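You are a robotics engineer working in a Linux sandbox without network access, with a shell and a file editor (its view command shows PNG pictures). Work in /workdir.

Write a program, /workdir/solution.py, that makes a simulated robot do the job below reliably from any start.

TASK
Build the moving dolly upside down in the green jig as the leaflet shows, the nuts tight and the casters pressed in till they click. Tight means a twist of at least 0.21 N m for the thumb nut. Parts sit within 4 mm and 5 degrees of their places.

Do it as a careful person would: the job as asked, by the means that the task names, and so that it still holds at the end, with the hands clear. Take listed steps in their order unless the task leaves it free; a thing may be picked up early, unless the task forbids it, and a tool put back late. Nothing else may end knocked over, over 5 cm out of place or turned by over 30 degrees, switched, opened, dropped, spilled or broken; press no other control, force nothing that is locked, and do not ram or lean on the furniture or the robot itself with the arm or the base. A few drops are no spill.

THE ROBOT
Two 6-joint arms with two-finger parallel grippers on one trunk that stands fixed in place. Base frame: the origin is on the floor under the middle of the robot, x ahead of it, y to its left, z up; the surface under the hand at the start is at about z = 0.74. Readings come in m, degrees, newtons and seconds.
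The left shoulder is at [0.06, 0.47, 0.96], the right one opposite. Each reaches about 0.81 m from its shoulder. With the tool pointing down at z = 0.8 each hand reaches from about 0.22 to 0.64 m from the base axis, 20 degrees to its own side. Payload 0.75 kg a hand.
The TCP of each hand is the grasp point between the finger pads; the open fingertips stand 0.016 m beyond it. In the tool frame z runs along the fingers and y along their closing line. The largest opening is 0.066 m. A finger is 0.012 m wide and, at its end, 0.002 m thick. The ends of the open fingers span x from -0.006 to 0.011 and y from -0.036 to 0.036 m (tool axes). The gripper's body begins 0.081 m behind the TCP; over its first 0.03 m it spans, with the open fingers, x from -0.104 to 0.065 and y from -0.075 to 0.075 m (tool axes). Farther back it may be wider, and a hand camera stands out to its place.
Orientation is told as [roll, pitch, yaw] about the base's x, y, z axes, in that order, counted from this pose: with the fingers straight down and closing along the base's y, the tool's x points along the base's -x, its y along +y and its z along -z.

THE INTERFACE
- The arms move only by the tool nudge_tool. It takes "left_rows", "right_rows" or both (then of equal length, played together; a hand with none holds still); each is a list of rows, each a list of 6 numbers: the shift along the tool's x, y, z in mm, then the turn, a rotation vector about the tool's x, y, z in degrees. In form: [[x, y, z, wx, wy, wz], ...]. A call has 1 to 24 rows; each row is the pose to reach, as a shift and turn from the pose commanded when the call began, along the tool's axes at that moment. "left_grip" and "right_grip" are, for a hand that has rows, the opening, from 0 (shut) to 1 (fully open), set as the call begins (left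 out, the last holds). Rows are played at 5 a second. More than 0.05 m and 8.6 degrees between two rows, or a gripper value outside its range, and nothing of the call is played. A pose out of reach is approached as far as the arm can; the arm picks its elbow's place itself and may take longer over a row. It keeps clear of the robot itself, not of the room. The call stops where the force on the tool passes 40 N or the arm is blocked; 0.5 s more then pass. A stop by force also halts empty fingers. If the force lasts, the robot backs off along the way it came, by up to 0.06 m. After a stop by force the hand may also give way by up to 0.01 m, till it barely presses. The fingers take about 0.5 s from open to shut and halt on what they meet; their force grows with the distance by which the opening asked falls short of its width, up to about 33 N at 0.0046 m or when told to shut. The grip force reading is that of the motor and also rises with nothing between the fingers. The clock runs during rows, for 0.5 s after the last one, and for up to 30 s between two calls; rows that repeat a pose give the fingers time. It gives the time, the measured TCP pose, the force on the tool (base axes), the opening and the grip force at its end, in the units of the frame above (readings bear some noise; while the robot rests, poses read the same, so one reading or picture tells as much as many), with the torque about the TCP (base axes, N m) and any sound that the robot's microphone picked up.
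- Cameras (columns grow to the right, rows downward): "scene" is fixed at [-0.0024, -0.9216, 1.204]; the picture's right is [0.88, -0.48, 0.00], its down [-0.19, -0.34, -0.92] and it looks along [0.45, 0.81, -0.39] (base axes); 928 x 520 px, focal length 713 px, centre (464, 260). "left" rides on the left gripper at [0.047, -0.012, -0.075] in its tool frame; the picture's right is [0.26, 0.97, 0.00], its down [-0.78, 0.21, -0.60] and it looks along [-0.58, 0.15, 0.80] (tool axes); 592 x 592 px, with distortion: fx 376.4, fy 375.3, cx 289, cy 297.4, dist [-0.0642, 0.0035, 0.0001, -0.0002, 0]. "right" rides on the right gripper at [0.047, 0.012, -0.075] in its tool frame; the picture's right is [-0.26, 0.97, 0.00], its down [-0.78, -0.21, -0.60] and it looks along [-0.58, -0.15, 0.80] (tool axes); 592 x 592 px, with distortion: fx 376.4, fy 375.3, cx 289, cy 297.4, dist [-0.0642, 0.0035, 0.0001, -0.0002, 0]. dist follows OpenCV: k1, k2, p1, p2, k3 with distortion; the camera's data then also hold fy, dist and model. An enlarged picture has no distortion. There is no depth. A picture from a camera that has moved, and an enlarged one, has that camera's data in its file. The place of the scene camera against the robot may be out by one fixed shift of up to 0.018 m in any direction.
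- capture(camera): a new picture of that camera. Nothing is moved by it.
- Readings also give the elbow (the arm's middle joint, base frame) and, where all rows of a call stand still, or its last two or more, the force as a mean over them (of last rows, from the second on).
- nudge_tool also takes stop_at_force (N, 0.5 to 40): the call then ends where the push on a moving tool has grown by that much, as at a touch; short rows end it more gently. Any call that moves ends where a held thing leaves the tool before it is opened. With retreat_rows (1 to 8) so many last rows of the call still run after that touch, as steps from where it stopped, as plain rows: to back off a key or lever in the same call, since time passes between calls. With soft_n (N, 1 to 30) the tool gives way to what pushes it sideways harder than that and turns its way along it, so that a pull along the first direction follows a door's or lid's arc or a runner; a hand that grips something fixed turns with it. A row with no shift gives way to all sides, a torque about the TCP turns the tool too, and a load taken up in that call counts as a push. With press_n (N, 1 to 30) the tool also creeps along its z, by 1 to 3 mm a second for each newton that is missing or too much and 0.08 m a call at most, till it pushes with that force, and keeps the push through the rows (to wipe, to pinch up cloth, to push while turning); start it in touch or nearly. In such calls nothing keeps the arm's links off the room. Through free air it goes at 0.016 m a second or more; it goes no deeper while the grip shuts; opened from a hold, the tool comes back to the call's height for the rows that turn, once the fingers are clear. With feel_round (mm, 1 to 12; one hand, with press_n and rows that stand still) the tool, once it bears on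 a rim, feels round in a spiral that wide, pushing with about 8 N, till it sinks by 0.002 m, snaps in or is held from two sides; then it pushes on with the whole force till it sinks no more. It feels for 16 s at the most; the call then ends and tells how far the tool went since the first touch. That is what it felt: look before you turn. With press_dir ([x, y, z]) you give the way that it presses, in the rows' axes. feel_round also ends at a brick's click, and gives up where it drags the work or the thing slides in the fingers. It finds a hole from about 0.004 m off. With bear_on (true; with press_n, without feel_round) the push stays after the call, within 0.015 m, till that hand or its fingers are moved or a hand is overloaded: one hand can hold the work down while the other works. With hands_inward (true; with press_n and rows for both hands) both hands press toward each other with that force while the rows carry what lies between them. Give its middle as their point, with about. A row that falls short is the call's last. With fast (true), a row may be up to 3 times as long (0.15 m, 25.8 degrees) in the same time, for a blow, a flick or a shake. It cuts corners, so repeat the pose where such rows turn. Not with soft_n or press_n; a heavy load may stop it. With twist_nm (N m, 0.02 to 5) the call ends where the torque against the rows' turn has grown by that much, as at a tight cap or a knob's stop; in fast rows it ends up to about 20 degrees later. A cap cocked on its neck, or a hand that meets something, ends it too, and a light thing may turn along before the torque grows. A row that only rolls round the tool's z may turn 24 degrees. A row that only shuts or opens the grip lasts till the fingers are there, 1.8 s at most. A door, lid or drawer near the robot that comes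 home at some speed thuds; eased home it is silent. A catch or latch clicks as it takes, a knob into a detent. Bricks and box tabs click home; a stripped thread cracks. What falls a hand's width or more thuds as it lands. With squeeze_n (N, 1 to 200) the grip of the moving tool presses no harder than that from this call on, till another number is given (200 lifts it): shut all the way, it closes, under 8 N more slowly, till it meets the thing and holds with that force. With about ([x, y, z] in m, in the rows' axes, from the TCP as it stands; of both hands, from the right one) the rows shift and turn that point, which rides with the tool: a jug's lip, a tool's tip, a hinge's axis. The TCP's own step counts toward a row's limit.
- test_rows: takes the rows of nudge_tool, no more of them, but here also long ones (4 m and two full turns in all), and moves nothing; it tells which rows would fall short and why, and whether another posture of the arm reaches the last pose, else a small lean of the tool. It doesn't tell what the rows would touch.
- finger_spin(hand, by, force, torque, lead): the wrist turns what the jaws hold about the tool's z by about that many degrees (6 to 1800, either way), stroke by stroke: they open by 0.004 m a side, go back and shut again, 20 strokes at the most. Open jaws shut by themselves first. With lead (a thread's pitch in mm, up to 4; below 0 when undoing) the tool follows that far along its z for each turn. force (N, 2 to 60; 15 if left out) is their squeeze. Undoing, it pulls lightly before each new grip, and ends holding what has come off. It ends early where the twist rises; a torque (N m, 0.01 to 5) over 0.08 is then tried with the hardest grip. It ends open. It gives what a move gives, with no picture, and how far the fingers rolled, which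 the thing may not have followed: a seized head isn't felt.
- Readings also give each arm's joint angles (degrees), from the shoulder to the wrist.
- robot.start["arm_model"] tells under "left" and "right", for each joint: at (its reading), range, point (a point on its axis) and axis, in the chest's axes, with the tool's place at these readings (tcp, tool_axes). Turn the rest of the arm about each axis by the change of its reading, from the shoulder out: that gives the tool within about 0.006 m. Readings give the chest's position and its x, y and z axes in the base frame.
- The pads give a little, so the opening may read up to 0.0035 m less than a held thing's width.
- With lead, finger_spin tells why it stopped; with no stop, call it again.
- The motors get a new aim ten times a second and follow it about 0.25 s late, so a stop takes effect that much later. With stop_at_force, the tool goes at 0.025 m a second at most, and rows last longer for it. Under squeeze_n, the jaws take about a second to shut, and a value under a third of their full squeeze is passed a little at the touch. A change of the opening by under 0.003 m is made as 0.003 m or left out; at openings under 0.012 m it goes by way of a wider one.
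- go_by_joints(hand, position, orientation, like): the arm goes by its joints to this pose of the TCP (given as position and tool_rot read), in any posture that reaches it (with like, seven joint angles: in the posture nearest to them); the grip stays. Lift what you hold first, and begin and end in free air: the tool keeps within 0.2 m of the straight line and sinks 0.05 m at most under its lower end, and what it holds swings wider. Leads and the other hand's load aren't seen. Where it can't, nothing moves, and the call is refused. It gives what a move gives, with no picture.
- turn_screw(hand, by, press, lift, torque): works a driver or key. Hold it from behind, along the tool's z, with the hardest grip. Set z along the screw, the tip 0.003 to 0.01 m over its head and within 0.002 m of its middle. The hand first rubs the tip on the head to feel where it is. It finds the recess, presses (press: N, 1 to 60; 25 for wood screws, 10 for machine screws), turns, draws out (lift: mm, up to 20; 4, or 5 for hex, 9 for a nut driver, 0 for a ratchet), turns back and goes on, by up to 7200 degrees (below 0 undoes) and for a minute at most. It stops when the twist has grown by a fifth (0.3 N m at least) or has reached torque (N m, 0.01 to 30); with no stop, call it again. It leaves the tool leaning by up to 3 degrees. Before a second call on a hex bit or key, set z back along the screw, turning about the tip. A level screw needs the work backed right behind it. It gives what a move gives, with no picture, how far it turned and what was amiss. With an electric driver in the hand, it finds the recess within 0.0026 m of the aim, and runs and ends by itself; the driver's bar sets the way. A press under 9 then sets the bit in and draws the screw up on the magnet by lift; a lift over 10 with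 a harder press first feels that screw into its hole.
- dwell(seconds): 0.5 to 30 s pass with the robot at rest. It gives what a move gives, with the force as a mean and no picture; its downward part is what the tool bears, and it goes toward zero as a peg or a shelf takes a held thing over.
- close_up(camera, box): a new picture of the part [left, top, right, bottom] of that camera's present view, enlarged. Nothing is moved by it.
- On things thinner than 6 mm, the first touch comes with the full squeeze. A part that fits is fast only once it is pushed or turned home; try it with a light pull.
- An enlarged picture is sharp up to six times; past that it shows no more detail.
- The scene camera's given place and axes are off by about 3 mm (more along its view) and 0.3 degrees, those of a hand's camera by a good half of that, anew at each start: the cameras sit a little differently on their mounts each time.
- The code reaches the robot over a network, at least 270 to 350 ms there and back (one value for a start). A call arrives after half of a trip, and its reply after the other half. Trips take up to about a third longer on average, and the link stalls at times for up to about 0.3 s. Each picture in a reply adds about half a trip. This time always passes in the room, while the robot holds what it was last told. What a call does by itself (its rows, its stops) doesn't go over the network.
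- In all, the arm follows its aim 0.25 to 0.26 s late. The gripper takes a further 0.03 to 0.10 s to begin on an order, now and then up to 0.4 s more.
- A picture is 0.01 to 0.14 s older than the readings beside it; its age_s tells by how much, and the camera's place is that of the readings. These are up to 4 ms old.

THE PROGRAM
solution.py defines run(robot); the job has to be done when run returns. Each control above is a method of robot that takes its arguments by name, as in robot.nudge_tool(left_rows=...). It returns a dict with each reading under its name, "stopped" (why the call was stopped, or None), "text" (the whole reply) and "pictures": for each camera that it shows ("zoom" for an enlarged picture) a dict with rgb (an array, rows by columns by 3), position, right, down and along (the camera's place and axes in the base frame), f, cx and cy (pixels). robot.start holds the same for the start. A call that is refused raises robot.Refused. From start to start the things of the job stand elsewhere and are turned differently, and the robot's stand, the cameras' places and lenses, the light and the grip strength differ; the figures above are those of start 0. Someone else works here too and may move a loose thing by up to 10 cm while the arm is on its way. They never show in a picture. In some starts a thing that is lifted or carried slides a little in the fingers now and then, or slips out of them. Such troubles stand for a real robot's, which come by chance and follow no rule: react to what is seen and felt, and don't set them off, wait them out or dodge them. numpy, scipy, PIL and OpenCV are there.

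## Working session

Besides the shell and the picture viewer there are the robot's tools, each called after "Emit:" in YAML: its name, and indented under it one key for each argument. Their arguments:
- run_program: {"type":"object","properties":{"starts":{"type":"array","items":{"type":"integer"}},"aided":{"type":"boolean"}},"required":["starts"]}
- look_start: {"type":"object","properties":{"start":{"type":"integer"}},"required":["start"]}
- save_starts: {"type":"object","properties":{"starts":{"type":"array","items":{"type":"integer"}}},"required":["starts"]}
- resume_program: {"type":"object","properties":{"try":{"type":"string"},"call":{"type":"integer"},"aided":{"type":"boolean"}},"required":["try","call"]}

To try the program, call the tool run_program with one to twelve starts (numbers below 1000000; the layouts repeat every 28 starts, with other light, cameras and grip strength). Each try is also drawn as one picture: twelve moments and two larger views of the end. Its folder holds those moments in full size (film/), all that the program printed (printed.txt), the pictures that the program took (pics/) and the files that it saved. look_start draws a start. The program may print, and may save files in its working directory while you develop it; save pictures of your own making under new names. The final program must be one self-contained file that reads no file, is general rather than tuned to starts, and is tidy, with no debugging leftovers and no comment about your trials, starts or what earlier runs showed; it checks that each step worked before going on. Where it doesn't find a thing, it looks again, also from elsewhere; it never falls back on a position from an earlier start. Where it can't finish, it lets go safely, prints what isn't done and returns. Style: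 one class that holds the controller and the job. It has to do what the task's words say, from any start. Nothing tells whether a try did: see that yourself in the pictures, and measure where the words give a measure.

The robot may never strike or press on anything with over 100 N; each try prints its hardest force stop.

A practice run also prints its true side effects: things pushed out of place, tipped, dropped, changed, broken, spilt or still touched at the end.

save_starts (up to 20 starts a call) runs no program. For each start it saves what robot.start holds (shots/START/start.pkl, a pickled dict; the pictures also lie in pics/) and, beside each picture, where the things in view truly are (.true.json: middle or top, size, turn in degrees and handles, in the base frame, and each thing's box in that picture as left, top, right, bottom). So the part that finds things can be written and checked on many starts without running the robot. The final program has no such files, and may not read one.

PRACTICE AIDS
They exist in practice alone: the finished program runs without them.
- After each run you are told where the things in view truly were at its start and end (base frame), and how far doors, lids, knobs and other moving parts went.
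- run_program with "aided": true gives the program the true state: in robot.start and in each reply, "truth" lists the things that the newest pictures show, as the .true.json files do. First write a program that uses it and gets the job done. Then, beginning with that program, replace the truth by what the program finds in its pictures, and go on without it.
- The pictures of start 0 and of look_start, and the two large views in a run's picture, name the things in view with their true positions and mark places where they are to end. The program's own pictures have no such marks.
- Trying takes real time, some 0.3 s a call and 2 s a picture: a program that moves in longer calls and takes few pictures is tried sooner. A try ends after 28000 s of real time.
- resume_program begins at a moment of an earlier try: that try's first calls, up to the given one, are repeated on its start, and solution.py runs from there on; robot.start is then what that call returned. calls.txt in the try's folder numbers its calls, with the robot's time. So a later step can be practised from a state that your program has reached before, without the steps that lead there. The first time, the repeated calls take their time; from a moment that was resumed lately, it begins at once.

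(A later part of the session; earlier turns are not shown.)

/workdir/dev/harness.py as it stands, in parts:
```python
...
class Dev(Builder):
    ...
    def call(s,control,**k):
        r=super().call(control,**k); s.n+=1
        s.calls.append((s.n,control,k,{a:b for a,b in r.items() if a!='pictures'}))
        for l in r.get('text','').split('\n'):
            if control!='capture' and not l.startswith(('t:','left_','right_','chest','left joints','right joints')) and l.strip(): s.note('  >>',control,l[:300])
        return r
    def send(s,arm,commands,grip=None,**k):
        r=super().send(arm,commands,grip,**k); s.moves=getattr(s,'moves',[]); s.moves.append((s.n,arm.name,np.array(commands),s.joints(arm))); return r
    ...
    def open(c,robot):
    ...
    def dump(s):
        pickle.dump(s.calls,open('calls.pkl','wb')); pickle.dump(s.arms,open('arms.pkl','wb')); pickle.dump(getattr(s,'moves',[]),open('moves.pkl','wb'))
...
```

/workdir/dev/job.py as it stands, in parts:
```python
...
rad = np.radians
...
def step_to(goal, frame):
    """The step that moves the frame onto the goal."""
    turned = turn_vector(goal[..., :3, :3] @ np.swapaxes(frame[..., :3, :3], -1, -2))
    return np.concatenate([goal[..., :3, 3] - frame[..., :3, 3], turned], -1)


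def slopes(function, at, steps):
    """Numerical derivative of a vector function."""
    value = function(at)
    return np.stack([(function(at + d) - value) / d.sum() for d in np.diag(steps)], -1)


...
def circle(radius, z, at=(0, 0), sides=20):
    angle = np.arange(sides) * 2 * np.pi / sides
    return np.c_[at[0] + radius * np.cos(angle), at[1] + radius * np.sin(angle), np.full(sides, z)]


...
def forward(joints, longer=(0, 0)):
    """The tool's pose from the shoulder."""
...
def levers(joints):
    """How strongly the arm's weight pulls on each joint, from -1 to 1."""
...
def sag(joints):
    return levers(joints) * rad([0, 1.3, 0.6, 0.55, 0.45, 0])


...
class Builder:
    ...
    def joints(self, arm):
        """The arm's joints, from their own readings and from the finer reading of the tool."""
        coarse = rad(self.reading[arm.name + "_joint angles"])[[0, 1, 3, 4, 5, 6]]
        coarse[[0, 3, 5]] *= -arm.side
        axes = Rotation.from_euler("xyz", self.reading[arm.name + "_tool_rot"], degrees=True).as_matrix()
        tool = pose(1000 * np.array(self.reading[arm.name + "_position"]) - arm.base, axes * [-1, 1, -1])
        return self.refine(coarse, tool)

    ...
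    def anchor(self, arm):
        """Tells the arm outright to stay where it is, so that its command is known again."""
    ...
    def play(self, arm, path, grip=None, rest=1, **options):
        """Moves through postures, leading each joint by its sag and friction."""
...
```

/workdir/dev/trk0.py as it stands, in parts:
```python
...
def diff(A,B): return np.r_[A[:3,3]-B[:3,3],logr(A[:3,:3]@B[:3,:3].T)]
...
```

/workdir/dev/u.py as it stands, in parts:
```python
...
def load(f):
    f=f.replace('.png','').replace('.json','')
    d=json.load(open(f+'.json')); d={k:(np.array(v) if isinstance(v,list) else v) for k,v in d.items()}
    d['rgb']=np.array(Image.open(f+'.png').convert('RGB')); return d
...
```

```bash
cd /workdir; sed -n '/MARK survey/,$p' runs/012_start1/log.txt | cut -c1-170 | head -70
```

```text
  63  143.0 c16 MARK survey call 63
  63  143.0 c16 plans [0.01  inf]
  63  143.0 c16 fetch rail right <3.0 0.0 23.0 | 180.0 0.0 180.0> <0.0 -100.0 12.0 | 0.0 0.0 0.0>
  65  146.5 c16 refit rail 0.71 334 <-66.3 -242.5 -0.5 | -0.2 -0.1 0.4> [0.9 0.1 -0.1 | 0.14 -0.06 0.11]
  66  148.6 c16 settle [-0.3 -0.7 0.6 | -0.20 -0.03 -0.26] 0.83
  67  150.5 c16 settle [0.4 0.4 0.2 | 0.07 -0.06 -0.27] 0.64
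  68  151.9 c16 closed 55.50 32.70 [0.6 0.4 0.5 | 0.07 -0.06 -0.27]
  70  154.4 c16 held rail 55.50 0.72 407 <-66.5 -242.1 28.3 | -0.2 0.1 -0.1> [0.4 -0.4 0.2 | 0.06 -0.27 0.02]
  70  154.4 c16 bring 0.03 <0.0 -100.0 12.0 | 0.0 0.0 0.0>
  72  157.8 c16 held rail 55.50 0.71 407 <-1.5 -101.7 36.5 | -0.5 0.4 -0.0> [0.3 -0.2 -0.3 | -0.47 -0.09 0.04]
  73  159.8 c16 settle [1.5 0.3 1.3 | 0.34 -0.49 -0.31] 2.03
  74  161.0 c16 settle [0.8 0.2 2.8 | 0.11 -0.19 0.17] 1.89
  75  162.3 c16 settle [0.9 0.5 2.4 | 0.20 -0.27 0.17] 2.00
  76  163.5 c17 settle [-0.1 -0.3 0.4 | -0.10 0.00 0.07] 0.55
  77  165.5 c17 lowered [1.6 0.8 7.5 | 0.52 -0.58 0.06] [-4.5 -2.9  7.1]
  78  165.5 c17 held rail 55.50 0.73 408 <1.5 -99.0 19.5 | 0.6 -0.1 0.1> [0.0 0.0 0.1 | 0.09 0.47 -0.02]
  79  167.3 c17 settle [-0.1 1.6 1.9 | 0.18 -0.16 0.06] 2.08
  80  168.5 c17 settle [-1.4 -0.1 -0.8 | -0.23 0.34 0.16] 1.73
  81  169.8 c17 settle [-0.4 0.4 -1.2 | -0.02 0.14 0.07] 0.98
  82  171.1 c17 settle [-0.4 0.2 -1.2 | -0.02 0.15 0.07] 0.90
  83  172.3 c17 settle [0.7 -0.5 -1.6 | -0.17 -0.19 -0.41] 1.61
  84  173.6 c17 settle [-0.9 -0.0 0.6 | 0.18 0.05 0.07] 0.97
  85  174.8 c17 settle [-1.1 -0.3 1.1 | 0.07 0.16 0.06] 1.37
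  86  176.8 c17 lowered [1.8 1.3 7.6 | 0.35 -0.52 0.16] [-0.4 -0.7 10.7]
  87  176.8 c17 held rail 55.50 0.72 408 <1.8 -98.7 19.5 | 0.4 -0.1 0.1> [0.0 -0.0 0.0 | 0.02 0.39 0.01]
  88  178.6 c17 settle [0.4 0.4 1.9 | 0.12 -0.25 0.13] 1.42
  89  179.8 c17 settle [0.3 -0.0 1.5 | 0.13 0.05 -0.08] 0.86
  90  181.1 c17 settle [0.9 -0.7 0.3 | 0.04 -0.25 -0.05] 1.32
  91  182.3 c17 settle [-0.2 -1.3 0.1 | -0.18 0.24 -0.18] 1.73
  92  183.6 c17 settle [0.4 0.0 -0.1 | -0.04 -0.05 -0.16] 0.49
  93  185.6 c17 lowered [1.4 0.9 7.8 | 0.40 -0.54 0.11] [-1.8 -0.9  9. ]
  94  185.6 c17 held rail 55.50 0.74 409 <1.4 -98.9 19.6 | 0.5 -0.1 0.1> [-0.2 0.0 0.0 | 0.01 0.40 0.01]
  95  187.4 c17 settle [0.6 1.1 1.9 | 0.19 -0.24 0.20] 2.07
  96  188.6 c17 settle [-0.6 -0.3 -0.2 | -0.20 0.14 -0.40] 1.24
  97  189.8 c17 settle [0.3 0.1 -0.7 | 0.08 -0.02 0.21] 0.69
  98  191.1 c17 settle [-0.2 -0.4 -1.1 | -0.02 0.07 0.21] 0.94
  99  192.3 c17 settle [0.7 -0.1 1.0 | -0.14 0.16 0.18] 1.01
 100  193.6 c17 settle [0.4 -0.2 -1.4 | 0.11 -0.14 -0.19] 0.98
 101  194.8 c17 settle [-0.9 -1.3 -1.3 | -0.21 0.24 -0.20] 2.17
 102  197.1 c17 lowered [1.4 1.6 7.6 | 0.34 -0.43 0.14] [2.9 2.  8.7]
 103  197.1 c17 held rail 55.50 0.74 409 <1.3 -98.4 19.7 | 0.5 -0.1 0.1> [-0.1 0.0 0.0 | 0.12 0.31 0.02]
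 104  198.8 c17 settle [-0.2 0.6 1.3 | 0.05 -0.04 0.07] 1.01
 105  200.1 c17 settle [-0.1 0.6 0.9 | 0.04 0.05 0.06] 0.81
 106  201.3 c17 settle [-0.4 0.5 -1.0 | 0.06 -0.03 0.08] 0.89
 107  202.7 c17 settle [-0.6 0.0 -1.2 | -0.05 0.06 0.07] 0.87
 108  203.9 c17 settle [-0.8 -0.8 -0.7 | -0.17 0.25 0.05] 1.34
 109  205.2 c17 settle [-0.1 -1.4 -0.3 | -0.35 0.05 -0.04] 1.60
 110  206.4 c17 settle [0.8 0.6 -0.2 | 0.17 -0.15 -0.13] 1.27
 111  208.4 c17 lowered [-0.4 -0.3 4.4 | -0.13 0.06 0.16] [-0.4 -1.1  3.8]
 112  208.4 c17 held rail 55.50 0.76 410 <-0.7 -100.2 16.4 | -0.2 2.1 0.1> [-0.3 0.0 -0.0 | -0.05 1.98 -0.01]
 113  210.2 c17 settle [-0.8 1.4 1.1 | 0.36 -0.12 -0.03] 1.88
 114  211.4 c18 settle [-0.0 1.0 1.5 | 0.17 -0.22 0.07] 1.45
 115  212.7 c18 settle [0.7 -0.8 -0.0 | -0.26 -0.03 0.14] 1.35
 116  213.9 c18 settle [0.5 0.4 -0.7 | 0.17 -0.02 -0.13] 0.93
 117  215.1 c18 settle [0.3 0.0 -1.0 | 0.17 -0.01 -0.12] 0.65
 118  216.4 c18 settle [-0.1 -1.5 -0.9 | -0.26 -0.01 0.16] 2.00
 119  217.7 c18 settle [-0.1 -1.3 -0.7 | -0.23 0.06 -0.35] 1.99
 120  219.7 c18 lowered [1.4 1.8 8.0 | 0.36 -0.36 0.38] [0.4 0.8 8.5]
 121  219.7 c18 held rail 55.50 0.75 408 <1.2 -98.2 20.1 | 0.2 -0.1 0.4> [-0.1 -0.0 -0.0 | -0.13 0.25 0.03]
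 122  221.4 c18 settle [-0.3 0.3 1.0 | -0.03 0.21 -0.21] 1.04
 123  222.7 c18 settle [1.6 0.6 0.7 | 0.07 -0.38 0.12] 1.99
 124  223.9 c18 settle [-0.2 0.3 0.2 | -0.03 0.21 -0.11] 0.67
 125  225.1 c18 settle [-0.8 -0.4 -0.1 | -0.24 0.32 -0.02] 1.11
 126  226.3 c18 settle [0.2 0.1 -0.9 | 0.08 -0.08 0.22] 0.67
 127  227.5 c18 settle [0.3 0.4 0.8 | -0.04 0.11 -0.11] 0.82
 128  228.7 c18 settle [0.6 0.5 0.1 | 0.07 -0.09 0.11] 0.94
 129  230.8 c18 lowered [1.1 0.6 5.7 | 0.04 -0.01 -0.09] [-9.5 -7.2  3.3]
 130  230.8 c18 held rail 55.50 0.77 413 <1.1 -99.4 17.6 | 0.2 2.1 -0.1> [-0.1 0.0 -0.0 | 0.19 2.13 0.00]
 131  232.6 c18 settle [-0.3 0.3 1.3 | 0.17 -0.32 -0.28] 1.01
 132  233.8 c18 settle [-0.0 0.8 -0.5 | 0.14 0.00 0.11] 1.04
```

```bash
cd /workdir; sed -n '/MARK survey/,$p' runs/012_start2/log.txt | cut -c1-170 | grep -v settle | head -70
```

```text
  63  147.2 c20 MARK survey call 63
  63  147.2 c20 plans [ 0. inf]
  63  147.2 c20 fetch rail right <3.0 0.0 23.0 | 180.0 0.0 180.0> <0.0 -100.0 12.0 | 0.0 0.0 0.0>
  65  150.8 c20 refit rail 0.71 333 <-57.3 -242.2 -0.2 | -0.1 -0.1 6.7> [1.3 0.4 0.1 | 0.12 0.01 -0.06]
  70  158.8 c20 closed 55.50 32.70 [1.1 0.8 0.0 | 0.09 -0.11 -0.19]
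  72  161.2 c20 held rail 55.50 0.76 408 <-57.3 -243.1 28.7 | -0.5 0.1 6.4> [-0.5 -0.9 -0.1 | -0.23 -0.38 -0.11]
  72  161.2 c20 bring 0.03 <0.0 -100.0 12.0 | 0.0 0.0 0.0>
  74  164.5 c21 held rail 55.50 0.73 406 <-1.5 -100.5 37.0 | -0.3 0.3 -0.2> [-0.0 -0.1 -0.2 | -0.21 -0.12 0.03]
  82  176.0 c21 lowered [-0.2 0.4 4.6 | 0.11 -0.03 0.06] [0.6 0.8 3.1]
  83  176.0 c21 held rail 55.50 0.78 410 <-0.1 -99.5 16.9 | 0.2 1.9 0.2> [-0.2 0.0 0.1 | 0.07 1.89 0.04]
  91  187.2 c21 lowered [-0.2 0.5 4.1 | 0.14 -0.25 0.08] [1.  0.5 5.4]
  92  187.2 c21 held rail 55.50 0.79 413 <-0.2 -99.4 16.5 | 0.2 2.1 0.1> [-0.4 0.0 0.0 | 0.02 2.29 0.02]
 100  198.6 c21 lowered [1.2 0.0 3.8 | 0.23 -0.39 0.26] [-6.2 -4.4  2.8]
 101  200.1 c21 bottom [2.3 0.6 0.5 | 0.32 -0.59 -0.05] [-3.4 -3.1  3.6]
 104  204.6 c21 refit rail 0.67 262 <1.8 -99.5 12.2 | -0.3 0.0 -0.0> [-0.5 -0.2 -0.3 | -0.63 0.62 0.04]
 104  204.6 c21 MARK placed rail call 104
 104  204.6 c22 plans [19.6    inf 16.74]
 104  204.6 c22 fetch slat right <-48.3 2.9 24.7 | 167.3 -19.5 4.3> <-40.0 -220.0 0.0 | 0.0 0.0 0.0>
 106  210.0 c22 refit slat 0.78 204 <184.2 -19.3 -0.2 | -0.4 -0.1 93.1> [-0.2 -0.6 0.3 | 0.09 0.13 -0.03]
 113  221.0 c22 closed 40.50 32.40 [-2.8 0.3 -5.2 | 0.05 0.61 -0.17]
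 115  223.3 c22 held slat 40.50 0.77 219 <176.1 -24.5 17.2 | -2.3 0.2 93.7> [2.5 -1.0 2.0 | 0.36 -3.14 1.16]
 115  223.3 c22 bring 0.08 <-40.0 -220.0 0.0 | 0.0 0.0 180.0>
 117  229.6 c23 held slat 40.50 0.76 218 <-39.6 -219.8 25.9 | -0.0 -0.1 179.9> [0.1 0.1 -0.1 | 0.15 -0.08 -0.06]
 121  237.4 c23 plans [ 0. inf]
 121  237.4 c23 fetch slat right <-3.0 0.0 23.0 | 180.0 0.0 -0.0> <0.0 0.0 12.0 | 0.0 0.0 0.0>
 123  239.7 c23 refit slat 0.81 231 <-40.0 -220.1 -1.0 | -0.1 0.0 179.8> [0.6 0.5 -0.3 | 0.15 -0.10 -0.04]
 130  250.9 c23 closed 39.30 32.40 [-1.3 -0.7 -1.3 | -0.02 0.01 -0.16]
 132  253.2 c23 held slat 39.30 0.80 276 <-41.1 -220.7 27.3 | -0.3 -0.3 179.8> [1.6 0.8 0.3 | 0.46 -0.24 0.05]
 132  253.2 c23 bring 0.05 <0.0 0.0 12.0 | 0.0 0.0 180.0>
 134  257.9 c24 held slat 39.30 0.80 277 <0.4 0.5 38.9 | -0.1 -0.1 -180.0> [0.3 0.0 -0.1 | 0.11 0.08 -0.00]
 142  269.6 c24 lowered [-0.8 -0.2 4.3 | -0.10 0.35 0.03] [-7.6 -7.6  2.5]
 143  269.6 c24 held slat 39.30 0.79 277 <-1.3 -0.2 16.3 | 0.2 -2.1 180.0> [-0.4 -0.0 0.0 | -0.11 1.78 -0.06]
 151  280.9 c24 lowered [-0.4 -0.5 4.0 | -0.25 0.14 -0.16] [-7.8 -7.2  5.2]
 152  282.4 c24 bottom [0.4 0.3 4.0 | -0.05 -0.06 -0.16] [-4.7 -5.   9.4]
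 155  286.5 c24 refit slat 0.81 213 <-1.0 0.5 15.8 | -0.0 -1.9 -180.0> [-1.4 0.2 -0.2 | 0.09 1.97 0.17]
 155  286.5 c24 MARK placed slat call 155
 155  286.5 c24 plans [ inf 0.48]
 155  286.5 c24 fetch rail left <-8.3 0.0 21.0 | 180.0 -20.0 -0.0> <0.0 100.0 12.0 | 0.0 0.0 0.0>
 158  295.2 c25 refit rail 0.69 357 <-16.3 461.4 -0.7 | 0.0 0.1 161.7> [-0.2 -0.5 0.0 | -0.37 -0.14 -0.09]
 161  300.7 c25 closed 55.50 33.10 [0.4 0.1 -0.3 | -0.16 -0.23 0.03]
 163  302.9 c25 held rail 55.50 0.71 391 <-18.3 462.0 25.3 | -0.5 -0.4 161.4> [0.6 -0.4 0.1 | 0.61 -0.34 0.03]
 163  302.9 c25 bring 0.10 <0.0 100.0 12.0 | 0.0 0.0 0.0>
 166  311.8 c25 held rail 55.50 0.64 392 <-1.3 102.9 35.4 | 0.3 0.2 0.2> [-1.0 -0.1 -0.3 | 0.17 -0.21 0.01]
 174  323.8 c25 lowered [5.5 1.1 8.4 | -0.44 -0.66 0.42] [-10.   16.2   1.3]
 175  323.8 c25 held rail 55.50 0.66 393 <6.7 102.6 20.6 | -0.6 -0.7 0.5> [0.1 0.0 0.1 | -0.06 -0.11 0.03]
 183  335.2 c25 lowered [1.4 -1.9 7.5 | -0.35 -0.31 -0.23] [-6.6 10.7  2.5]
 184  335.2 c25 held rail 55.50 0.66 393 <2.8 99.0 19.9 | -0.4 -0.3 -0.2> [0.2 0.0 0.0 | 0.08 0.02 -0.01]
 192  346.5 c25 lowered [1.8 -0.4 6.8 | -0.26 -0.27 0.07] [-10.9  14.    2.6]
 193  346.5 c25 held rail 55.50 0.64 395 <3.4 100.4 18.6 | -0.3 -0.8 0.1> [0.0 -0.0 -0.0 | 0.03 -0.56 0.04]
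 201  358.1 c26 lowered [0.8 -1.4 7.2 | -0.08 -0.09 -0.11] [-9.3 15.6  3.6]
 202  358.1 c26 held rail 55.50 0.63 395 <2.2 99.7 19.5 | -0.1 -0.3 -0.1> [0.2 0.0 -0.0 | 0.12 -0.31 0.01]
 210  369.7 c26 lowered [1.5 -1.6 7.2 | -0.31 -0.18 -0.03] [-10.1  15.5   2.8]
 211  369.7 c26 held rail 55.50 0.64 397 <2.5 99.5 19.4 | -0.4 -0.4 0.0> [-0.0 0.0 0.0 | 0.01 -0.32 0.02]
 219  381.0 c26 lowered [1.1 -1.4 7.9 | -0.58 -0.45 0.39] [ 1.9 -0.7  1.9]
 220  381.0 c26 held rail 55.50 0.63 396 <2.3 99.6 19.9 | -0.6 -0.4 0.4> [0.0 -0.0 -0.0 | 0.01 0.00 0.00]
 228  392.1 c26 lowered [0.5 -1.2 5.1 | -0.45 -0.10 0.02] [-8.7 12.8  2.8]
 229  392.1 c26 held rail 55.50 0.62 396 <1.9 99.9 17.4 | -0.4 -1.5 0.0> [0.3 -0.0 -0.0 | 0.16 -1.46 0.00]
 237  403.5 c26 lowered [0.9 -1.4 7.2 | -0.18 -0.14 0.02] [-9.  15.   2.2]
 238  403.5 c26 held rail 55.50 0.63 399 <2.4 99.6 19.3 | -0.4 -0.3 0.0> [-0.0 -0.0 -0.0 | -0.07 -0.23 0.03]
 238  403.5 c26 TROUBLE the rail does not go in
```

View /workdir/runs/012_start1/film.png

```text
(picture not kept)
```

```bash
cd /workdir; cat > dev/stiff.py <<'E'
import sys; sys.path.insert(0,'/workdir/dev')
from harness import *
D=[]
for run in sys.argv[1:]:
    calls={c[0]:c for c in pickle.load(open(f'runs/{run}/calls.pkl','rb'))}; moves=pickle.load(open(f'runs/{run}/moves.pkl','rb'))
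    for n,name,cmd,q in moves:
        r=calls[n][3]; w=np.r_[r[name+'_ft_force'],1000*np.array(r[name+'_ft_torque'])]
        J=slopes(lambda x:step_to(forward(x),forward(q)),q,[1e-5]*6)
        D.append(np.r_[np.degrees(cmd[-1]-q),J.T@w/1000,levers(q),name=='left'])
D=np.array(D); print(len(D))
for side in (0,1):
  d=D[D[:,18]==side]
  for j in range(6):
    A=np.c_[d[:,6+j],d[:,12+j],np.ones(len(d))]; c=np.linalg.lstsq(A,d[:,j],rcond=None)[0]
    print(side,j,'deg/Nm %.3f lever %.2f const %.2f'%tuple(c),'rms %.3f'%np.std(d[:,j]-A@c),'std defl %.2f tau %.2f'%(d[:,j].std(),d[:,6+j].std()),'K %.1f Nm/rad'%(-57.3/c[0]))
E
python3 dev/stiff.py 012_start1 012_start2; python3 - <<'E'
import pickle
c=pickle.load(open('/workdir/runs/012_start2/calls.pkl','rb'))
print(c[100][3]['text'])
E
```

```text
276
0 0 deg/Nm -0.330 lever 0.00 const 0.00 rms 0.225 std defl 0.28 tau 0.52 K 173.8 Nm/rad
0 1 deg/Nm -0.248 lever -0.48 const -0.71 rms 0.656 std defl 0.79 tau 1.74 K 230.9 Nm/rad
0 2 deg/Nm -0.128 lever -0.47 const -0.01 rms 0.291 std defl 0.46 tau 2.76 K 448.8 Nm/rad
0 3 deg/Nm -0.106 lever -0.57 const 0.01 rms 0.170 std defl 0.19 tau 0.21 K 539.4 Nm/rad
0 4 deg/Nm -0.008 lever -0.14 const -0.13 rms 0.263 std defl 0.26 tau 1.92 K 7044.9 Nm/rad
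0 5 deg/Nm -2.544 lever 0.00 const -0.03 rms 0.246 std defl 0.35 tau 0.10 K 22.5 Nm/rad
1 0 deg/Nm -0.151 lever 0.00 const 0.01 rms 0.279 std defl 0.32 tau 1.03 K 378.9 Nm/rad
1 1 deg/Nm -0.225 lever -1.03 const -0.35 rms 0.747 std defl 0.87 tau 1.67 K 255.1 Nm/rad
1 2 deg/Nm -0.112 lever -0.64 const -0.12 rms 0.377 std defl 0.52 tau 3.11 K 510.3 Nm/rad
1 3 deg/Nm -0.171 lever -0.42 const 0.01 rms 0.186 std defl 0.22 tau 0.28 K 335.5 Nm/rad
1 4 deg/Nm -0.016 lever -0.24 const -0.06 rms 0.273 std defl 0.28 tau 2.45 K 3632.6 Nm/rad
1 5 deg/Nm -2.694 lever 0.00 const 0.03 rms 0.236 std defl 0.37 tau 0.10 K 21.3 Nm/rad
t: 200.1
left_position: [0.2488, 0.5053, 1.0423]
left_tool_rot: [0.1, -5.3, 9.9]
left_ft_force: [0.4, 0.4, -0.5]
left_ft_torque: [-0.01, -0.04, -0.01]
left_width: 0.066
left_gripper_force: 0.0
left_joint angles: [-10.5, -35.6, 0.0, 125.1, 0.0, 85.2, -0.7]
left_elbow: [-0.0639, 0.4469, 1.2392]
right_position: [0.4483, -0.1744, 0.7752]
right_tool_rot: [-1.2, -6.0, 2.6]
right_ft_force: [-3.4, -3.1, 3.6]
right_ft_torque: [-0.13, 0.03, 0.0]
right_width: 0.0555
right_gripper_force: 32.8
right_joint angles: [39.1, 39.0, 0.0, 88.4, -6.0, 48.7, 40.3]
right_elbow: [0.2421, -0.322, 1.1559]
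right joints allow a turn about the tool's z of: [130.0, -210.0]
chest position: [-0.0, -0.0001, 0.9601]
chest axes: [[1.0, 0.0, 0.0001], [0.0, 1.0, 0.0], [-0.0001, 0.0, 1.0]]
```

```bash
cd /workdir; cat > dev/jit.py <<'E'
import sys; sys.path.insert(0,'/workdir/dev')
from harness import *
run=sys.argv[1]
moves=pickle.load(open(f'runs/{run}/moves.pkl','rb'))
last=None
for n,name,cmd,q in moves:
    if int(sys.argv[2])<=n<=int(sys.argv[3]):
        if last is not None: print(n,len(cmd),'dcmd',np.degrees(cmd[-1]-last[0]),'dq',np.degrees(q-last[1]),'res',np.degrees(q-sag(q)-cmd[-1]))
    last=cmd[-1],q
E
python3 dev/jit.py 012_start1 73 112 | cut -c1-160; cat dev/an7.py | head -40
```

```text
73 3 dcmd [-0.16  1.62  1.46  0.52 -2.65 -0.94] dq [ 0.04  1.76  0.17  0.24 -1.89 -0.39] res [-0.15 -0.34 -0.58 -0.08  0.62  0.01]
74 2 dcmd [-0.48 -1.38  0.13 -0.01 -0.37  0.7 ] dq [-0.03  0.04  0.25  0.01 -0.68  0.44] res [ 0.3   1.08 -0.46 -0.06  0.31 -0.25]
75 2 dcmd [-0.02 -0.21 -0.81 -0.02  0.26 -0.66] dq [-0.02 -0.02 -0.05 -0.02  0.19 -0.01] res [ 0.3   1.27  0.3  -0.06  0.24  0.4 ]
76 2 dcmd [-0.01 -0.2  -0.01 -0.   -0.03 -0.13] dq [-0.03 -0.22 -0.03  0.09 -0.14 -0.17] res [0.29 1.25 0.28 0.03 0.12 0.36]
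77 6 dcmd [ 0.    2.2   0.91 -0.18 -1.28 -0.01] dq [-0.05  0.01  0.46  0.01 -1.18 -0.2 ] res [ 0.23 -0.93 -0.17  0.22  0.22  0.17]
79 2 dcmd [ 0.59 -2.4   0.28 -0.43  0.74  0.91] dq [ 0.09 -0.08  0.03 -0.59  0.73  0.52] res [-0.27  1.39 -0.42  0.06  0.21 -0.22]
80 2 dcmd [ 0.1  -0.14 -0.8   0.24  0.01  0.03] dq [ 0.05 -0.32  0.    0.04 -0.32  0.13] res [-0.32  1.2   0.39 -0.13 -0.13 -0.12]
81 2 dcmd [ 0.06  1.29 -0.04  0.02  0.24 -0.59] dq [ 0.05 -0.07  0.04 -0.06  0.31 -0.  ] res [-0.33 -0.16  0.47 -0.21 -0.05  0.46]
82 2 dcmd [ 0.02  0.14 -0.06  0.06  0.02 -0.06] dq [ 0.02  0.02 -0.03  0.    0.01  0.02] res [-0.33 -0.28  0.5  -0.27 -0.06  0.54]
83 2 dcmd [ 0.01  0.12 -0.04  0.06  0.01 -0.07] dq [ 0.01 -0.01 -0.06  0.39  0.26 -0.69] res [-0.34 -0.41  0.49  0.06  0.19 -0.08]
84 2 dcmd [ 0.01  0.13 -0.   -0.41 -0.33  0.94] dq [ 0.02  0.4  -0.3  -0.51 -0.1   0.79] res [-0.32 -0.14  0.2  -0.05  0.41 -0.24]
85 2 dcmd [-0.01 -1.35  0.97  0.34 -0.1  -0.67] dq [ 0.01  0.02  0.07  0.03 -0.24 -0.02] res [-0.31  1.23 -0.71 -0.35  0.27  0.41]
86 6 dcmd [ 0.    2.2   0.14  0.   -1.13 -0.  ] dq [-0.01 -0.01  0.33  0.14 -0.85 -0.32] res [-0.32 -0.98 -0.51 -0.21  0.54  0.1 ]
88 2 dcmd [ 0.11 -2.38  0.23 -0.5   0.8   0.83] dq [ 0.07 -0.14  0.17 -0.21  0.57  0.5 ] res [-0.36  1.26 -0.58  0.07  0.31 -0.23]
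89 2 dcmd [ 0.03 -0.19  0.07 -0.04 -0.23 -0.57] dq [ 0.11 -0.12  0.15 -0.22 -0.27  0.03] res [-0.27  1.33 -0.5  -0.11  0.27  0.37]
90 2 dcmd [-0.48 -0.11 -0.81  0.31  0.28 -0.06] dq [ 0.01 -0.03 -0.22  0.3   0.44 -0.13] res [ 0.22  1.41  0.09 -0.11  0.42  0.29]
91 2 dcmd [-0.06 -0.09  0.88 -0.29 -0.34  0.03] dq [ 0.03 -0.13  0.19 -0.14 -0.59 -0.03] res [ 0.3   1.37 -0.6   0.04  0.17  0.24]
92 2 dcmd [-0.08  0.   -0.02 -0.    0.39  0.58] dq [-0.11 -0.05  0.05  0.08  0.31 -0.14] res [ 0.27  1.33 -0.53  0.12  0.1  -0.48]
93 6 dcmd [ 0.    2.2   0.14 -0.   -1.29  0.  ] dq [-0.01  0.13  0.27 -0.07 -1.09  0.08] res [ 0.25 -0.74 -0.39  0.05  0.3  -0.4 ]
95 2 dcmd [ 0.53 -2.37  0.21 -0.3   0.81  0.28] dq [ 0.06 -0.08  0.07 -0.32  0.67  0.55] res [-0.22  1.56 -0.53  0.03  0.16 -0.13]
96 2 dcmd [ 0.04 -0.13 -0.82  0.01 -0.03 -0.63] dq [ 0.01 -0.24 -0.03  0.11 -0.27 -0.65] res [-0.25  1.45  0.27  0.14 -0.09 -0.15]
97 2 dcmd [ 0.03  1.24 -0.04 -0.07  0.16  0.88] dq [ 0.08 -0.04 -0.05 -0.17  0.38  0.78] res [-0.21  0.18  0.26  0.04  0.14 -0.25]
98 2 dcmd [-0.02  0.06 -0.    0.24 -0.27 -0.72] dq [ 0.   -0.01 -0.08  0.03 -0.05 -0.01] res [-0.19  0.11  0.18 -0.17  0.36  0.45]
99 2 dcmd [-0.02  0.07  0.82  0.03 -0.08 -0.18] dq [ 0.02  0.01  0.47  0.05 -0.62 -0.03] res [-0.14  0.05 -0.17 -0.15 -0.19  0.6 ]
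100 2 dcmd [-0.47  0.06 -1.04 -0.01  0.52 -0.16] dq [-0.   -0.   -0.55 -0.01  0.93 -0.36] res [ 0.33 -0.01  0.32 -0.15  0.23  0.4 ]
101 2 dcmd [-0.04  0.06  0.88 -0.   -0.45  0.62] dq [-0.    0.01  0.01  0.02 -0.51 -0.03] res [ 0.36 -0.06 -0.55 -0.13  0.17 -0.25]
102 7 dcmd [ 0.    1.    0.14 -0.01 -1.13  0.01] dq [-0.01  0.34  0.2  -0.01 -0.76  0.07] res [ 0.35 -0.73 -0.48 -0.13  0.53 -0.2 ]
104 2 dcmd [ 0.55 -2.3   0.06 -0.53  1.02  0.32] dq [ 0.02 -0.21  0.17 -0.38  0.48  0.46] res [-0.18  1.36 -0.37  0.01 -0.01 -0.06]
105 2 dcmd [ 0.04 -0.1  -0.02  0.02  0.08 -0.02] dq [ 0.03 -0.1   0.1  -0.06 -0.07  0.05] res [-0.19  1.37 -0.26 -0.06 -0.16  0.01]
106 2 dcmd [ 0.02 -0.03 -0.85  0.25  0.13 -0.58] dq [-0.03 -0.12 -0.2   0.05  0.4  -0.04] res [-0.24  1.28  0.39 -0.26  0.11  0.55]
107 2 dcmd [ 0.04  1.25  0.82  0.02 -0.31 -0.03] dq [ 0.02 -0.02  0.    0.04 -0.12 -0.01] res [-0.27  0.   -0.43 -0.24  0.3   0.56]
108 2 dcmd [ 0.03  0.07  0.06 -0.01 -0.07 -0.02] dq [ 0.07  0.03  0.05 -0.02 -0.3   0.07] res [-0.23 -0.03 -0.44 -0.26  0.07  0.65]
109 2 dcmd [-0.02  0.04  0.02  0.01  0.3  -0.07] dq [-0.01  0.03  0.01  0.32  0.   -0.28] res [-0.21 -0.04 -0.45  0.05 -0.23  0.43]
110 2 dcmd [-0.01  0.02  0.01 -0.41  0.14  0.66] dq [-0.01 -0.03  0.09 -0.35  0.41  0.1 ] res [-0.21 -0.09 -0.37  0.1   0.03 -0.13]
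111 6 dcmd [ 0.    1.    0.14 -0.01 -1.29  0.02] dq [ 0.02  0.69  0.01 -0.04 -0.79  0.01] res [-0.19 -0.41 -0.5   0.07  0.54 -0.13]
import sys; sys.path.insert(0,'dev')
from base0 import *; from kin import *; from trk0 import *
np.set_printoptions(precision=3,suppress=True,linewidth=170)
for n in range(14):
    s=pickle.load(open(f'shots/{n}/start.pkl','rb')); m=s['arm_model']['right']; P=np.array(m['point'])
    print(n,s['chest position'],np.array(s['chest axes'])[0],P[1],s['arm_model']['left']['point'][1],np.linalg.norm(P[3]-P[1]).round(4),np.linalg.norm(P[5]-P[3]).round(4),np.linalg.norm(P[5]-m['tcp']).round(4),[round(s['pictures'][h]['f']) for h in('left','right')],s['pictures']['right']['rgb'].shape)
def Rx(a): return rod(np.array([a,0,0]))
def Ry(a): return rod(np.array([0,a,0]))
def Rz(a): return rod(np.array([0,0,a]))
C=np.array([[0,0,1],[0,1,0],[-1,0,0]])
def fk(q,sg):
    e=Rz(q[0])@Ry(q[1])@[60,0,300]; R=Rz(q[0])@Ry(q[1]+q[2]-np.pi/2); w=e+R@[300,0,0]; R=R@Rx(q[3])@Ry(q[4])@Rx(q[5])@C
    return np.array([60,470*sg,960])+w+R[:,2]*199.7,R
log=pickle.load(open('runs/005_start1/log.pkl','rb')); last=log[0][3]
E={'left':[],'right':[]}; M={'left':[],'right':[]}
for n,name,k,r,p,_ in log:
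    if 'right_position' in r: last=r
    for h in p:
        if h=='scene':continue
        q=np.radians(last[h+'_joint angles'])[J6]; P,R=fk(q,1 if h=='left' else -1); Rr=rpy(*last[h+'_tool_rot'])
        E[h].append(np.r_[np.array(last[h+'_position'])*1000-P,np.degrees(logr(Rr@R.T))])
        v=view({**p[h],'rgb':np.zeros((9,9,3),np.uint8)}); v.T[:3,3]*=1000
        A=inv(pose(P,R))@v.T; B_=inv(pose(np.array(last[h+'_position'])*1000,Rr))@v.T
        M[h].append(np.r_[A[:3,3],np.degrees(logr(A[:3,:3])),B_[:3,3],np.degrees(logr(B_[:3,:3]))])
for h in E: print(h,np.mean(E[h],0),np.std(E[h],0)); print(np.std(M[h],0))
print(p, last['right_joint angles'])
```

```bash
cd /workdir; cp solution.py dev/sol_bars.py; cat > solution.py <<'E'
import sys; sys.path.insert(0,'/workdir/dev')
from harness import *
def run(robot):
    b,resumed=Dev.open(robot); a=b.right
    b.anchor(a)
    q=rad([37,15,100,-6,62,38]); out=[]
    b.play(a,np.linspace(b.joints(a),q,12)[1:])
    base=a.sent.copy()
    def step(tag,d,rows=2):
        b.send(a,[base+rad(d)]*rows); out.append((tag,np.array(d,float),np.degrees(b.joints(a)-base),b.reading['right_ft_force']))
    for k in range(14): step('tiny',np.array([0,0,0,0,0.002*(k%2),0]))
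    for j,st,n in ((4,.06,16),(2,.1,18),(1,.15,18),(0,.06,16)):
        for k in list(range(1,n))+list(range(n,-1,-1)): step('J%d'%j,np.eye(6)[j]*st*k)
    pickle.dump(out,open('out.pkl','wb'))
E
```

```text
(no output)
```

Emit:
run_program:
  starts: [1]

```text
start 1: the program ran to its end; ended at 190 s after 152 calls; force stops 0; side effects: none; picture: runs/013_start1/film.png
truly, at the start (base frame, m): middle slat middle [0.625, -0.126, 0.759], turned -3.0 degrees; carpeted rail middle [0.379, -0.32, 0.767], turned -90.0 degrees; long board middle [0.495, 0.145, 0.749], turned 1.0 degrees; carpeted rail middle [0.514, 0.36, 0.767], turned 51.0 degrees; long board middle [0.473, 0.223, 0.749], turned 2.0 degrees; washer middle [0.36, -0.493, 0.757], turned -90.0 degrees; washer middle [0.42, -0.493, 0.757], turned -90.0 degrees; washer middle [0.48, -0.493, 0.757], turned -90.0 degrees; washer middle [0.524, -0.495, 0.753], turned -90.0 degrees; thumb nut middle [0.63, -0.283, 0.747], turned -17.0 degrees; caster middle [0.545, -0.293, 0.755], turned -92.0 degrees; thumb nut middle [0.429, -0.443, 0.747], turned 120.0 degrees; caster middle [0.284, -0.465, 0.755], turned -34.0 degrees; thumb nut middle [0.62, -0.494, 0.747], turned 113.0 degrees; caster middle [0.622, -0.389, 0.755], turned -4.0 degrees; thumb nut middle [0.533, -0.454, 0.747], turned 163.0 degrees
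truly, at the end (base frame, m): middle slat middle [0.625, -0.126, 0.759], turned -3.0 degrees; carpeted rail middle [0.379, -0.32, 0.767], turned -90.0 degrees; long board middle [0.495, 0.145, 0.749], turned 1.0 degrees; carpeted rail middle [0.514, 0.36, 0.767], turned 51.0 degrees; long board middle [0.473, 0.223, 0.749], turned 2.0 degrees; washer middle [0.36, -0.493, 0.757], turned -90.0 degrees; washer middle [0.42, -0.493, 0.757], turned -90.0 degrees; washer middle [0.48, -0.493, 0.757], turned -90.0 degrees; washer middle [0.524, -0.495, 0.753], turned -90.0 degrees; thumb nut middle [0.63, -0.283, 0.747], turned -17.0 degrees; caster middle [0.545, -0.293, 0.755], turned -92.0 degrees; thumb nut middle [0.429, -0.443, 0.747], turned 120.0 degrees; caster middle [0.284, -0.465, 0.755], turned -34.0 degrees; thumb nut middle [0.62, -0.494, 0.747], turned 113.0 degrees; caster middle [0.622, -0.389, 0.755], turned -4.0 degrees; thumb nut middle [0.533, -0.454, 0.747], turned 163.0 degrees
```

```bash
cd /workdir; cat > dev/plot.py <<'E'
import numpy as np,cv2
COL=[(0,0,0),(0,0,255),(0,160,0),(255,0,0),(0,160,200),(200,0,200),(128,128,128)]
def plot(series,w=1200,h=260,title='',ylim=None):
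    im=np.full((h,w,3),255,np.uint8); a=np.concatenate([np.asarray(s) for s in series]); lo,hi=ylim or (a.min(),a.max()); hi+=1e-6
    for y in np.linspace(lo,hi,5): r=int(h-12-(y-lo)/(hi-lo)*(h-24)); cv2.line(im,(40,r),(w,r),(225,225,225)); cv2.putText(im,'%.2f'%y,(0,r+4),0,.35,(0,0,0))
    for s,c in zip(series,COL):
        p=np.c_[45+np.arange(len(s))*(w-50)/len(s),h-12-(np.asarray(s)-lo)/(hi-lo)*(h-24)].astype(np.int32)
        cv2.polylines(im,[p],False,c,1,cv2.LINE_AA)
        for q in p: cv2.circle(im,tuple(int(x) for x in q),2,c,-1)
    cv2.putText(im,title,(50,12),0,.45,(0,0,0)); return im
E
python3 - <<'E'
import sys; sys.path.insert(0,'dev')
from plot import *; import pickle
o=pickle.load(open('runs/013_start1/out.pkl','rb')); C=np.array([x[1] for x in o]); Q=np.array([x[2] for x in o])
cv2.imwrite('m.png',np.vstack([plot([C[:,j],Q[:,j]-Q[0,j]],h=150,title='J%d'%j) for j in range(6)]))
E
```

```text
(no output)
```

View /workdir/m.png

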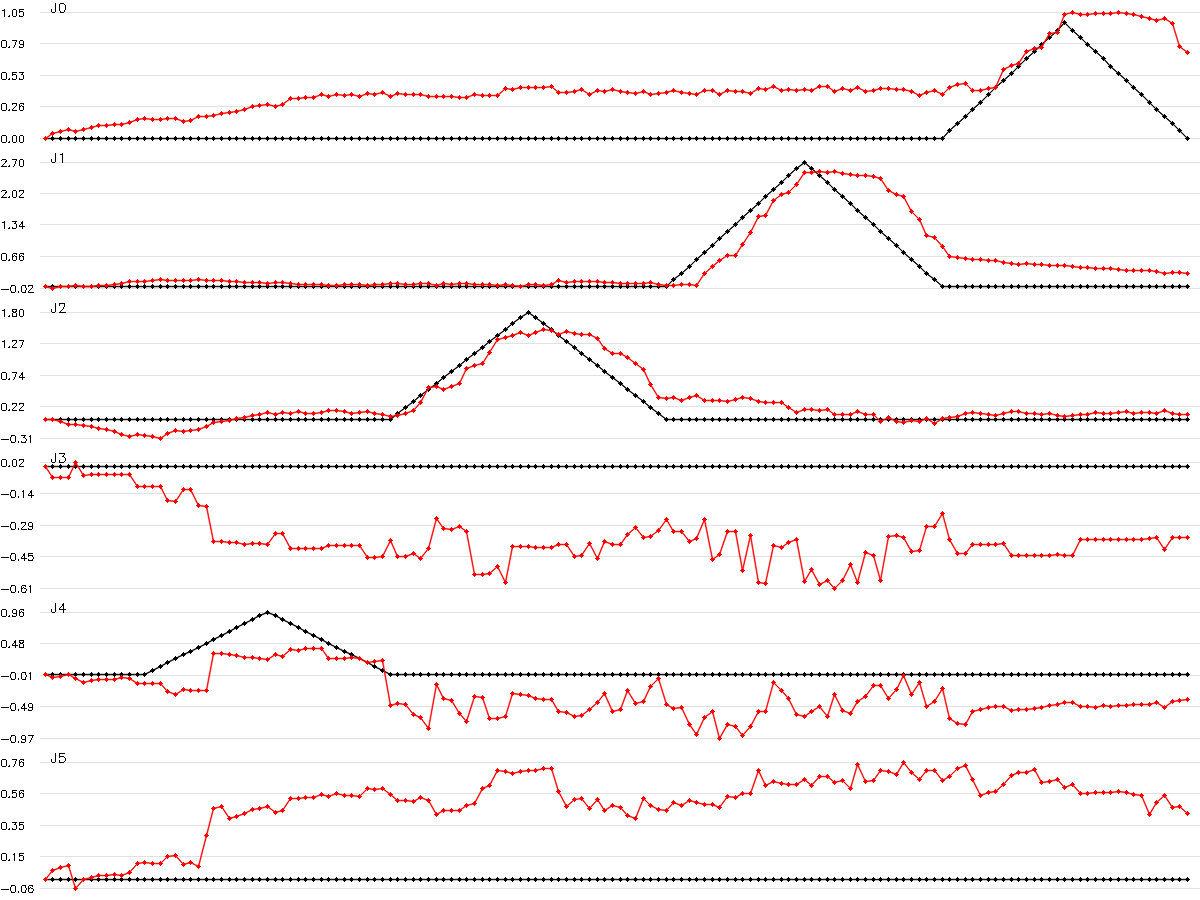

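```bash
cd /workdir; cat > solution.py <<'E'
import sys; sys.path.insert(0,'/workdir/dev')
from harness import *
def run(robot):
    b,resumed=Dev.open(robot); a=b.right
    b.anchor(a)
    q=rad([37,15,100,-6,62,38]); out=[]
    b.play(a,np.linspace(b.joints(a),q,12)[1:])
    base=a.sent.copy()
    def direct(arm,c):
        arm.sent=c
        frame, like = forward(arm.sent), np.degrees(arm.sent)
        like[[0, 3, 5]] *= -arm.side
        angles = Rotation.from_matrix(frame[:3, :3] * [-1, 1, -1]).as_euler("xyz", degrees=True)
        b.call("go_by_joints", hand=arm.name, position=((frame[:3, 3] + arm.base) / 1000).tolist(), orientation=angles.tolist(), like=np.insert(like, 2, 0).tolist())
    def step(tag,d,rows=2):
        direct(a,base+rad(d)); out.append((tag,np.array(d,float),np.degrees(b.joints(a)-base),b.reading['right_ft_force'],b.reading['t']))
    for k in range(6): step('tiny',np.array([0,0,0,0,0.002*(k%2),0]))
    for j,st,n in ((4,.06,12),(3,.06,10),(5,.12,10),(2,.14,14),(1,.22,14),(0,.1,12)):
        for k in list(range(1,n))+list(range(n,-1,-1)): step('J%d'%j,np.eye(6)[j]*st*k)
    pickle.dump(out,open('out.pkl','wb'))
E
```

```text
(no output)
```

Emit:
run_program:
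  starts: [1]

```text
start 1: the program ran to its end; ended at 159 s after 152 calls; force stops 0; side effects: none; picture: runs/014_start1/film.png
truly, at the start (base frame, m): middle slat middle [0.625, -0.126, 0.759], turned -3.0 degrees; carpeted rail middle [0.379, -0.32, 0.767], turned -90.0 degrees; long board middle [0.495, 0.145, 0.749], turned 1.0 degrees; carpeted rail middle [0.514, 0.36, 0.767], turned 51.0 degrees; long board middle [0.473, 0.223, 0.749], turned 2.0 degrees; washer middle [0.36, -0.493, 0.757], turned -90.0 degrees; washer middle [0.42, -0.493, 0.757], turned -90.0 degrees; washer middle [0.48, -0.493, 0.757], turned -90.0 degrees; washer middle [0.524, -0.495, 0.753], turned -90.0 degrees; thumb nut middle [0.63, -0.283, 0.747], turned -17.0 degrees; caster middle [0.545, -0.293, 0.755], turned -92.0 degrees; thumb nut middle [0.429, -0.443, 0.747], turned 120.0 degrees; caster middle [0.284, -0.465, 0.755], turned -34.0 degrees; thumb nut middle [0.62, -0.494, 0.747], turned 113.0 degrees; caster middle [0.622, -0.389, 0.755], turned -4.0 degrees; thumb nut middle [0.533, -0.454, 0.747], turned 163.0 degrees
truly, at the end (base frame, m): middle slat middle [0.625, -0.126, 0.759], turned -3.0 degrees; carpeted rail middle [0.379, -0.32, 0.767], turned -90.0 degrees; long board middle [0.495, 0.145, 0.749], turned 1.0 degrees; carpeted rail middle [0.514, 0.36, 0.767], turned 51.0 degrees; long board middle [0.473, 0.223, 0.749], turned 2.0 degrees; washer middle [0.36, -0.493, 0.757], turned -90.0 degrees; washer middle [0.42, -0.493, 0.757], turned -90.0 degrees; washer middle [0.48, -0.493, 0.757], turned -90.0 degrees; washer middle [0.524, -0.495, 0.753], turned -90.0 degrees; thumb nut middle [0.63, -0.283, 0.747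], turned -17.0 degrees; caster middle [0.545, -0.293, 0.755], turned -92.0 degrees; thumb nut middle [0.429, -0.443, 0.747], turned 120.0 degrees; caster middle [0.284, -0.465, 0.755], turned -34.0 degrees; thumb nut middle [0.62, -0.494, 0.747], turned 113.0 degrees; caster middle [0.622, -0.389, 0.755], turned -4.0 degrees; thumb nut middle [0.533, -0.454, 0.747], turned 163.0 degrees
```

```bash
cd /workdir; python3 - <<'E'
import sys; sys.path.insert(0,'dev')
from plot import *; import pickle
o=pickle.load(open('runs/014_start1/out.pkl','rb')); C=np.array([x[1] for x in o]); Q=np.array([x[2] for x in o]); print(np.diff([x[4] for x in o]).mean(),Q[0])
cv2.imwrite('m.png',np.vstack([plot([C[:,j],Q[:,j]],h=150,title='J%d'%j) for j in range(6)]))
E
tail -3 runs/014_start1/log.txt
```

```text
1.0308724832214766 [-0.22554283  0.7846643   0.3927262   0.15822598  0.27119065 -0.28993213]
```

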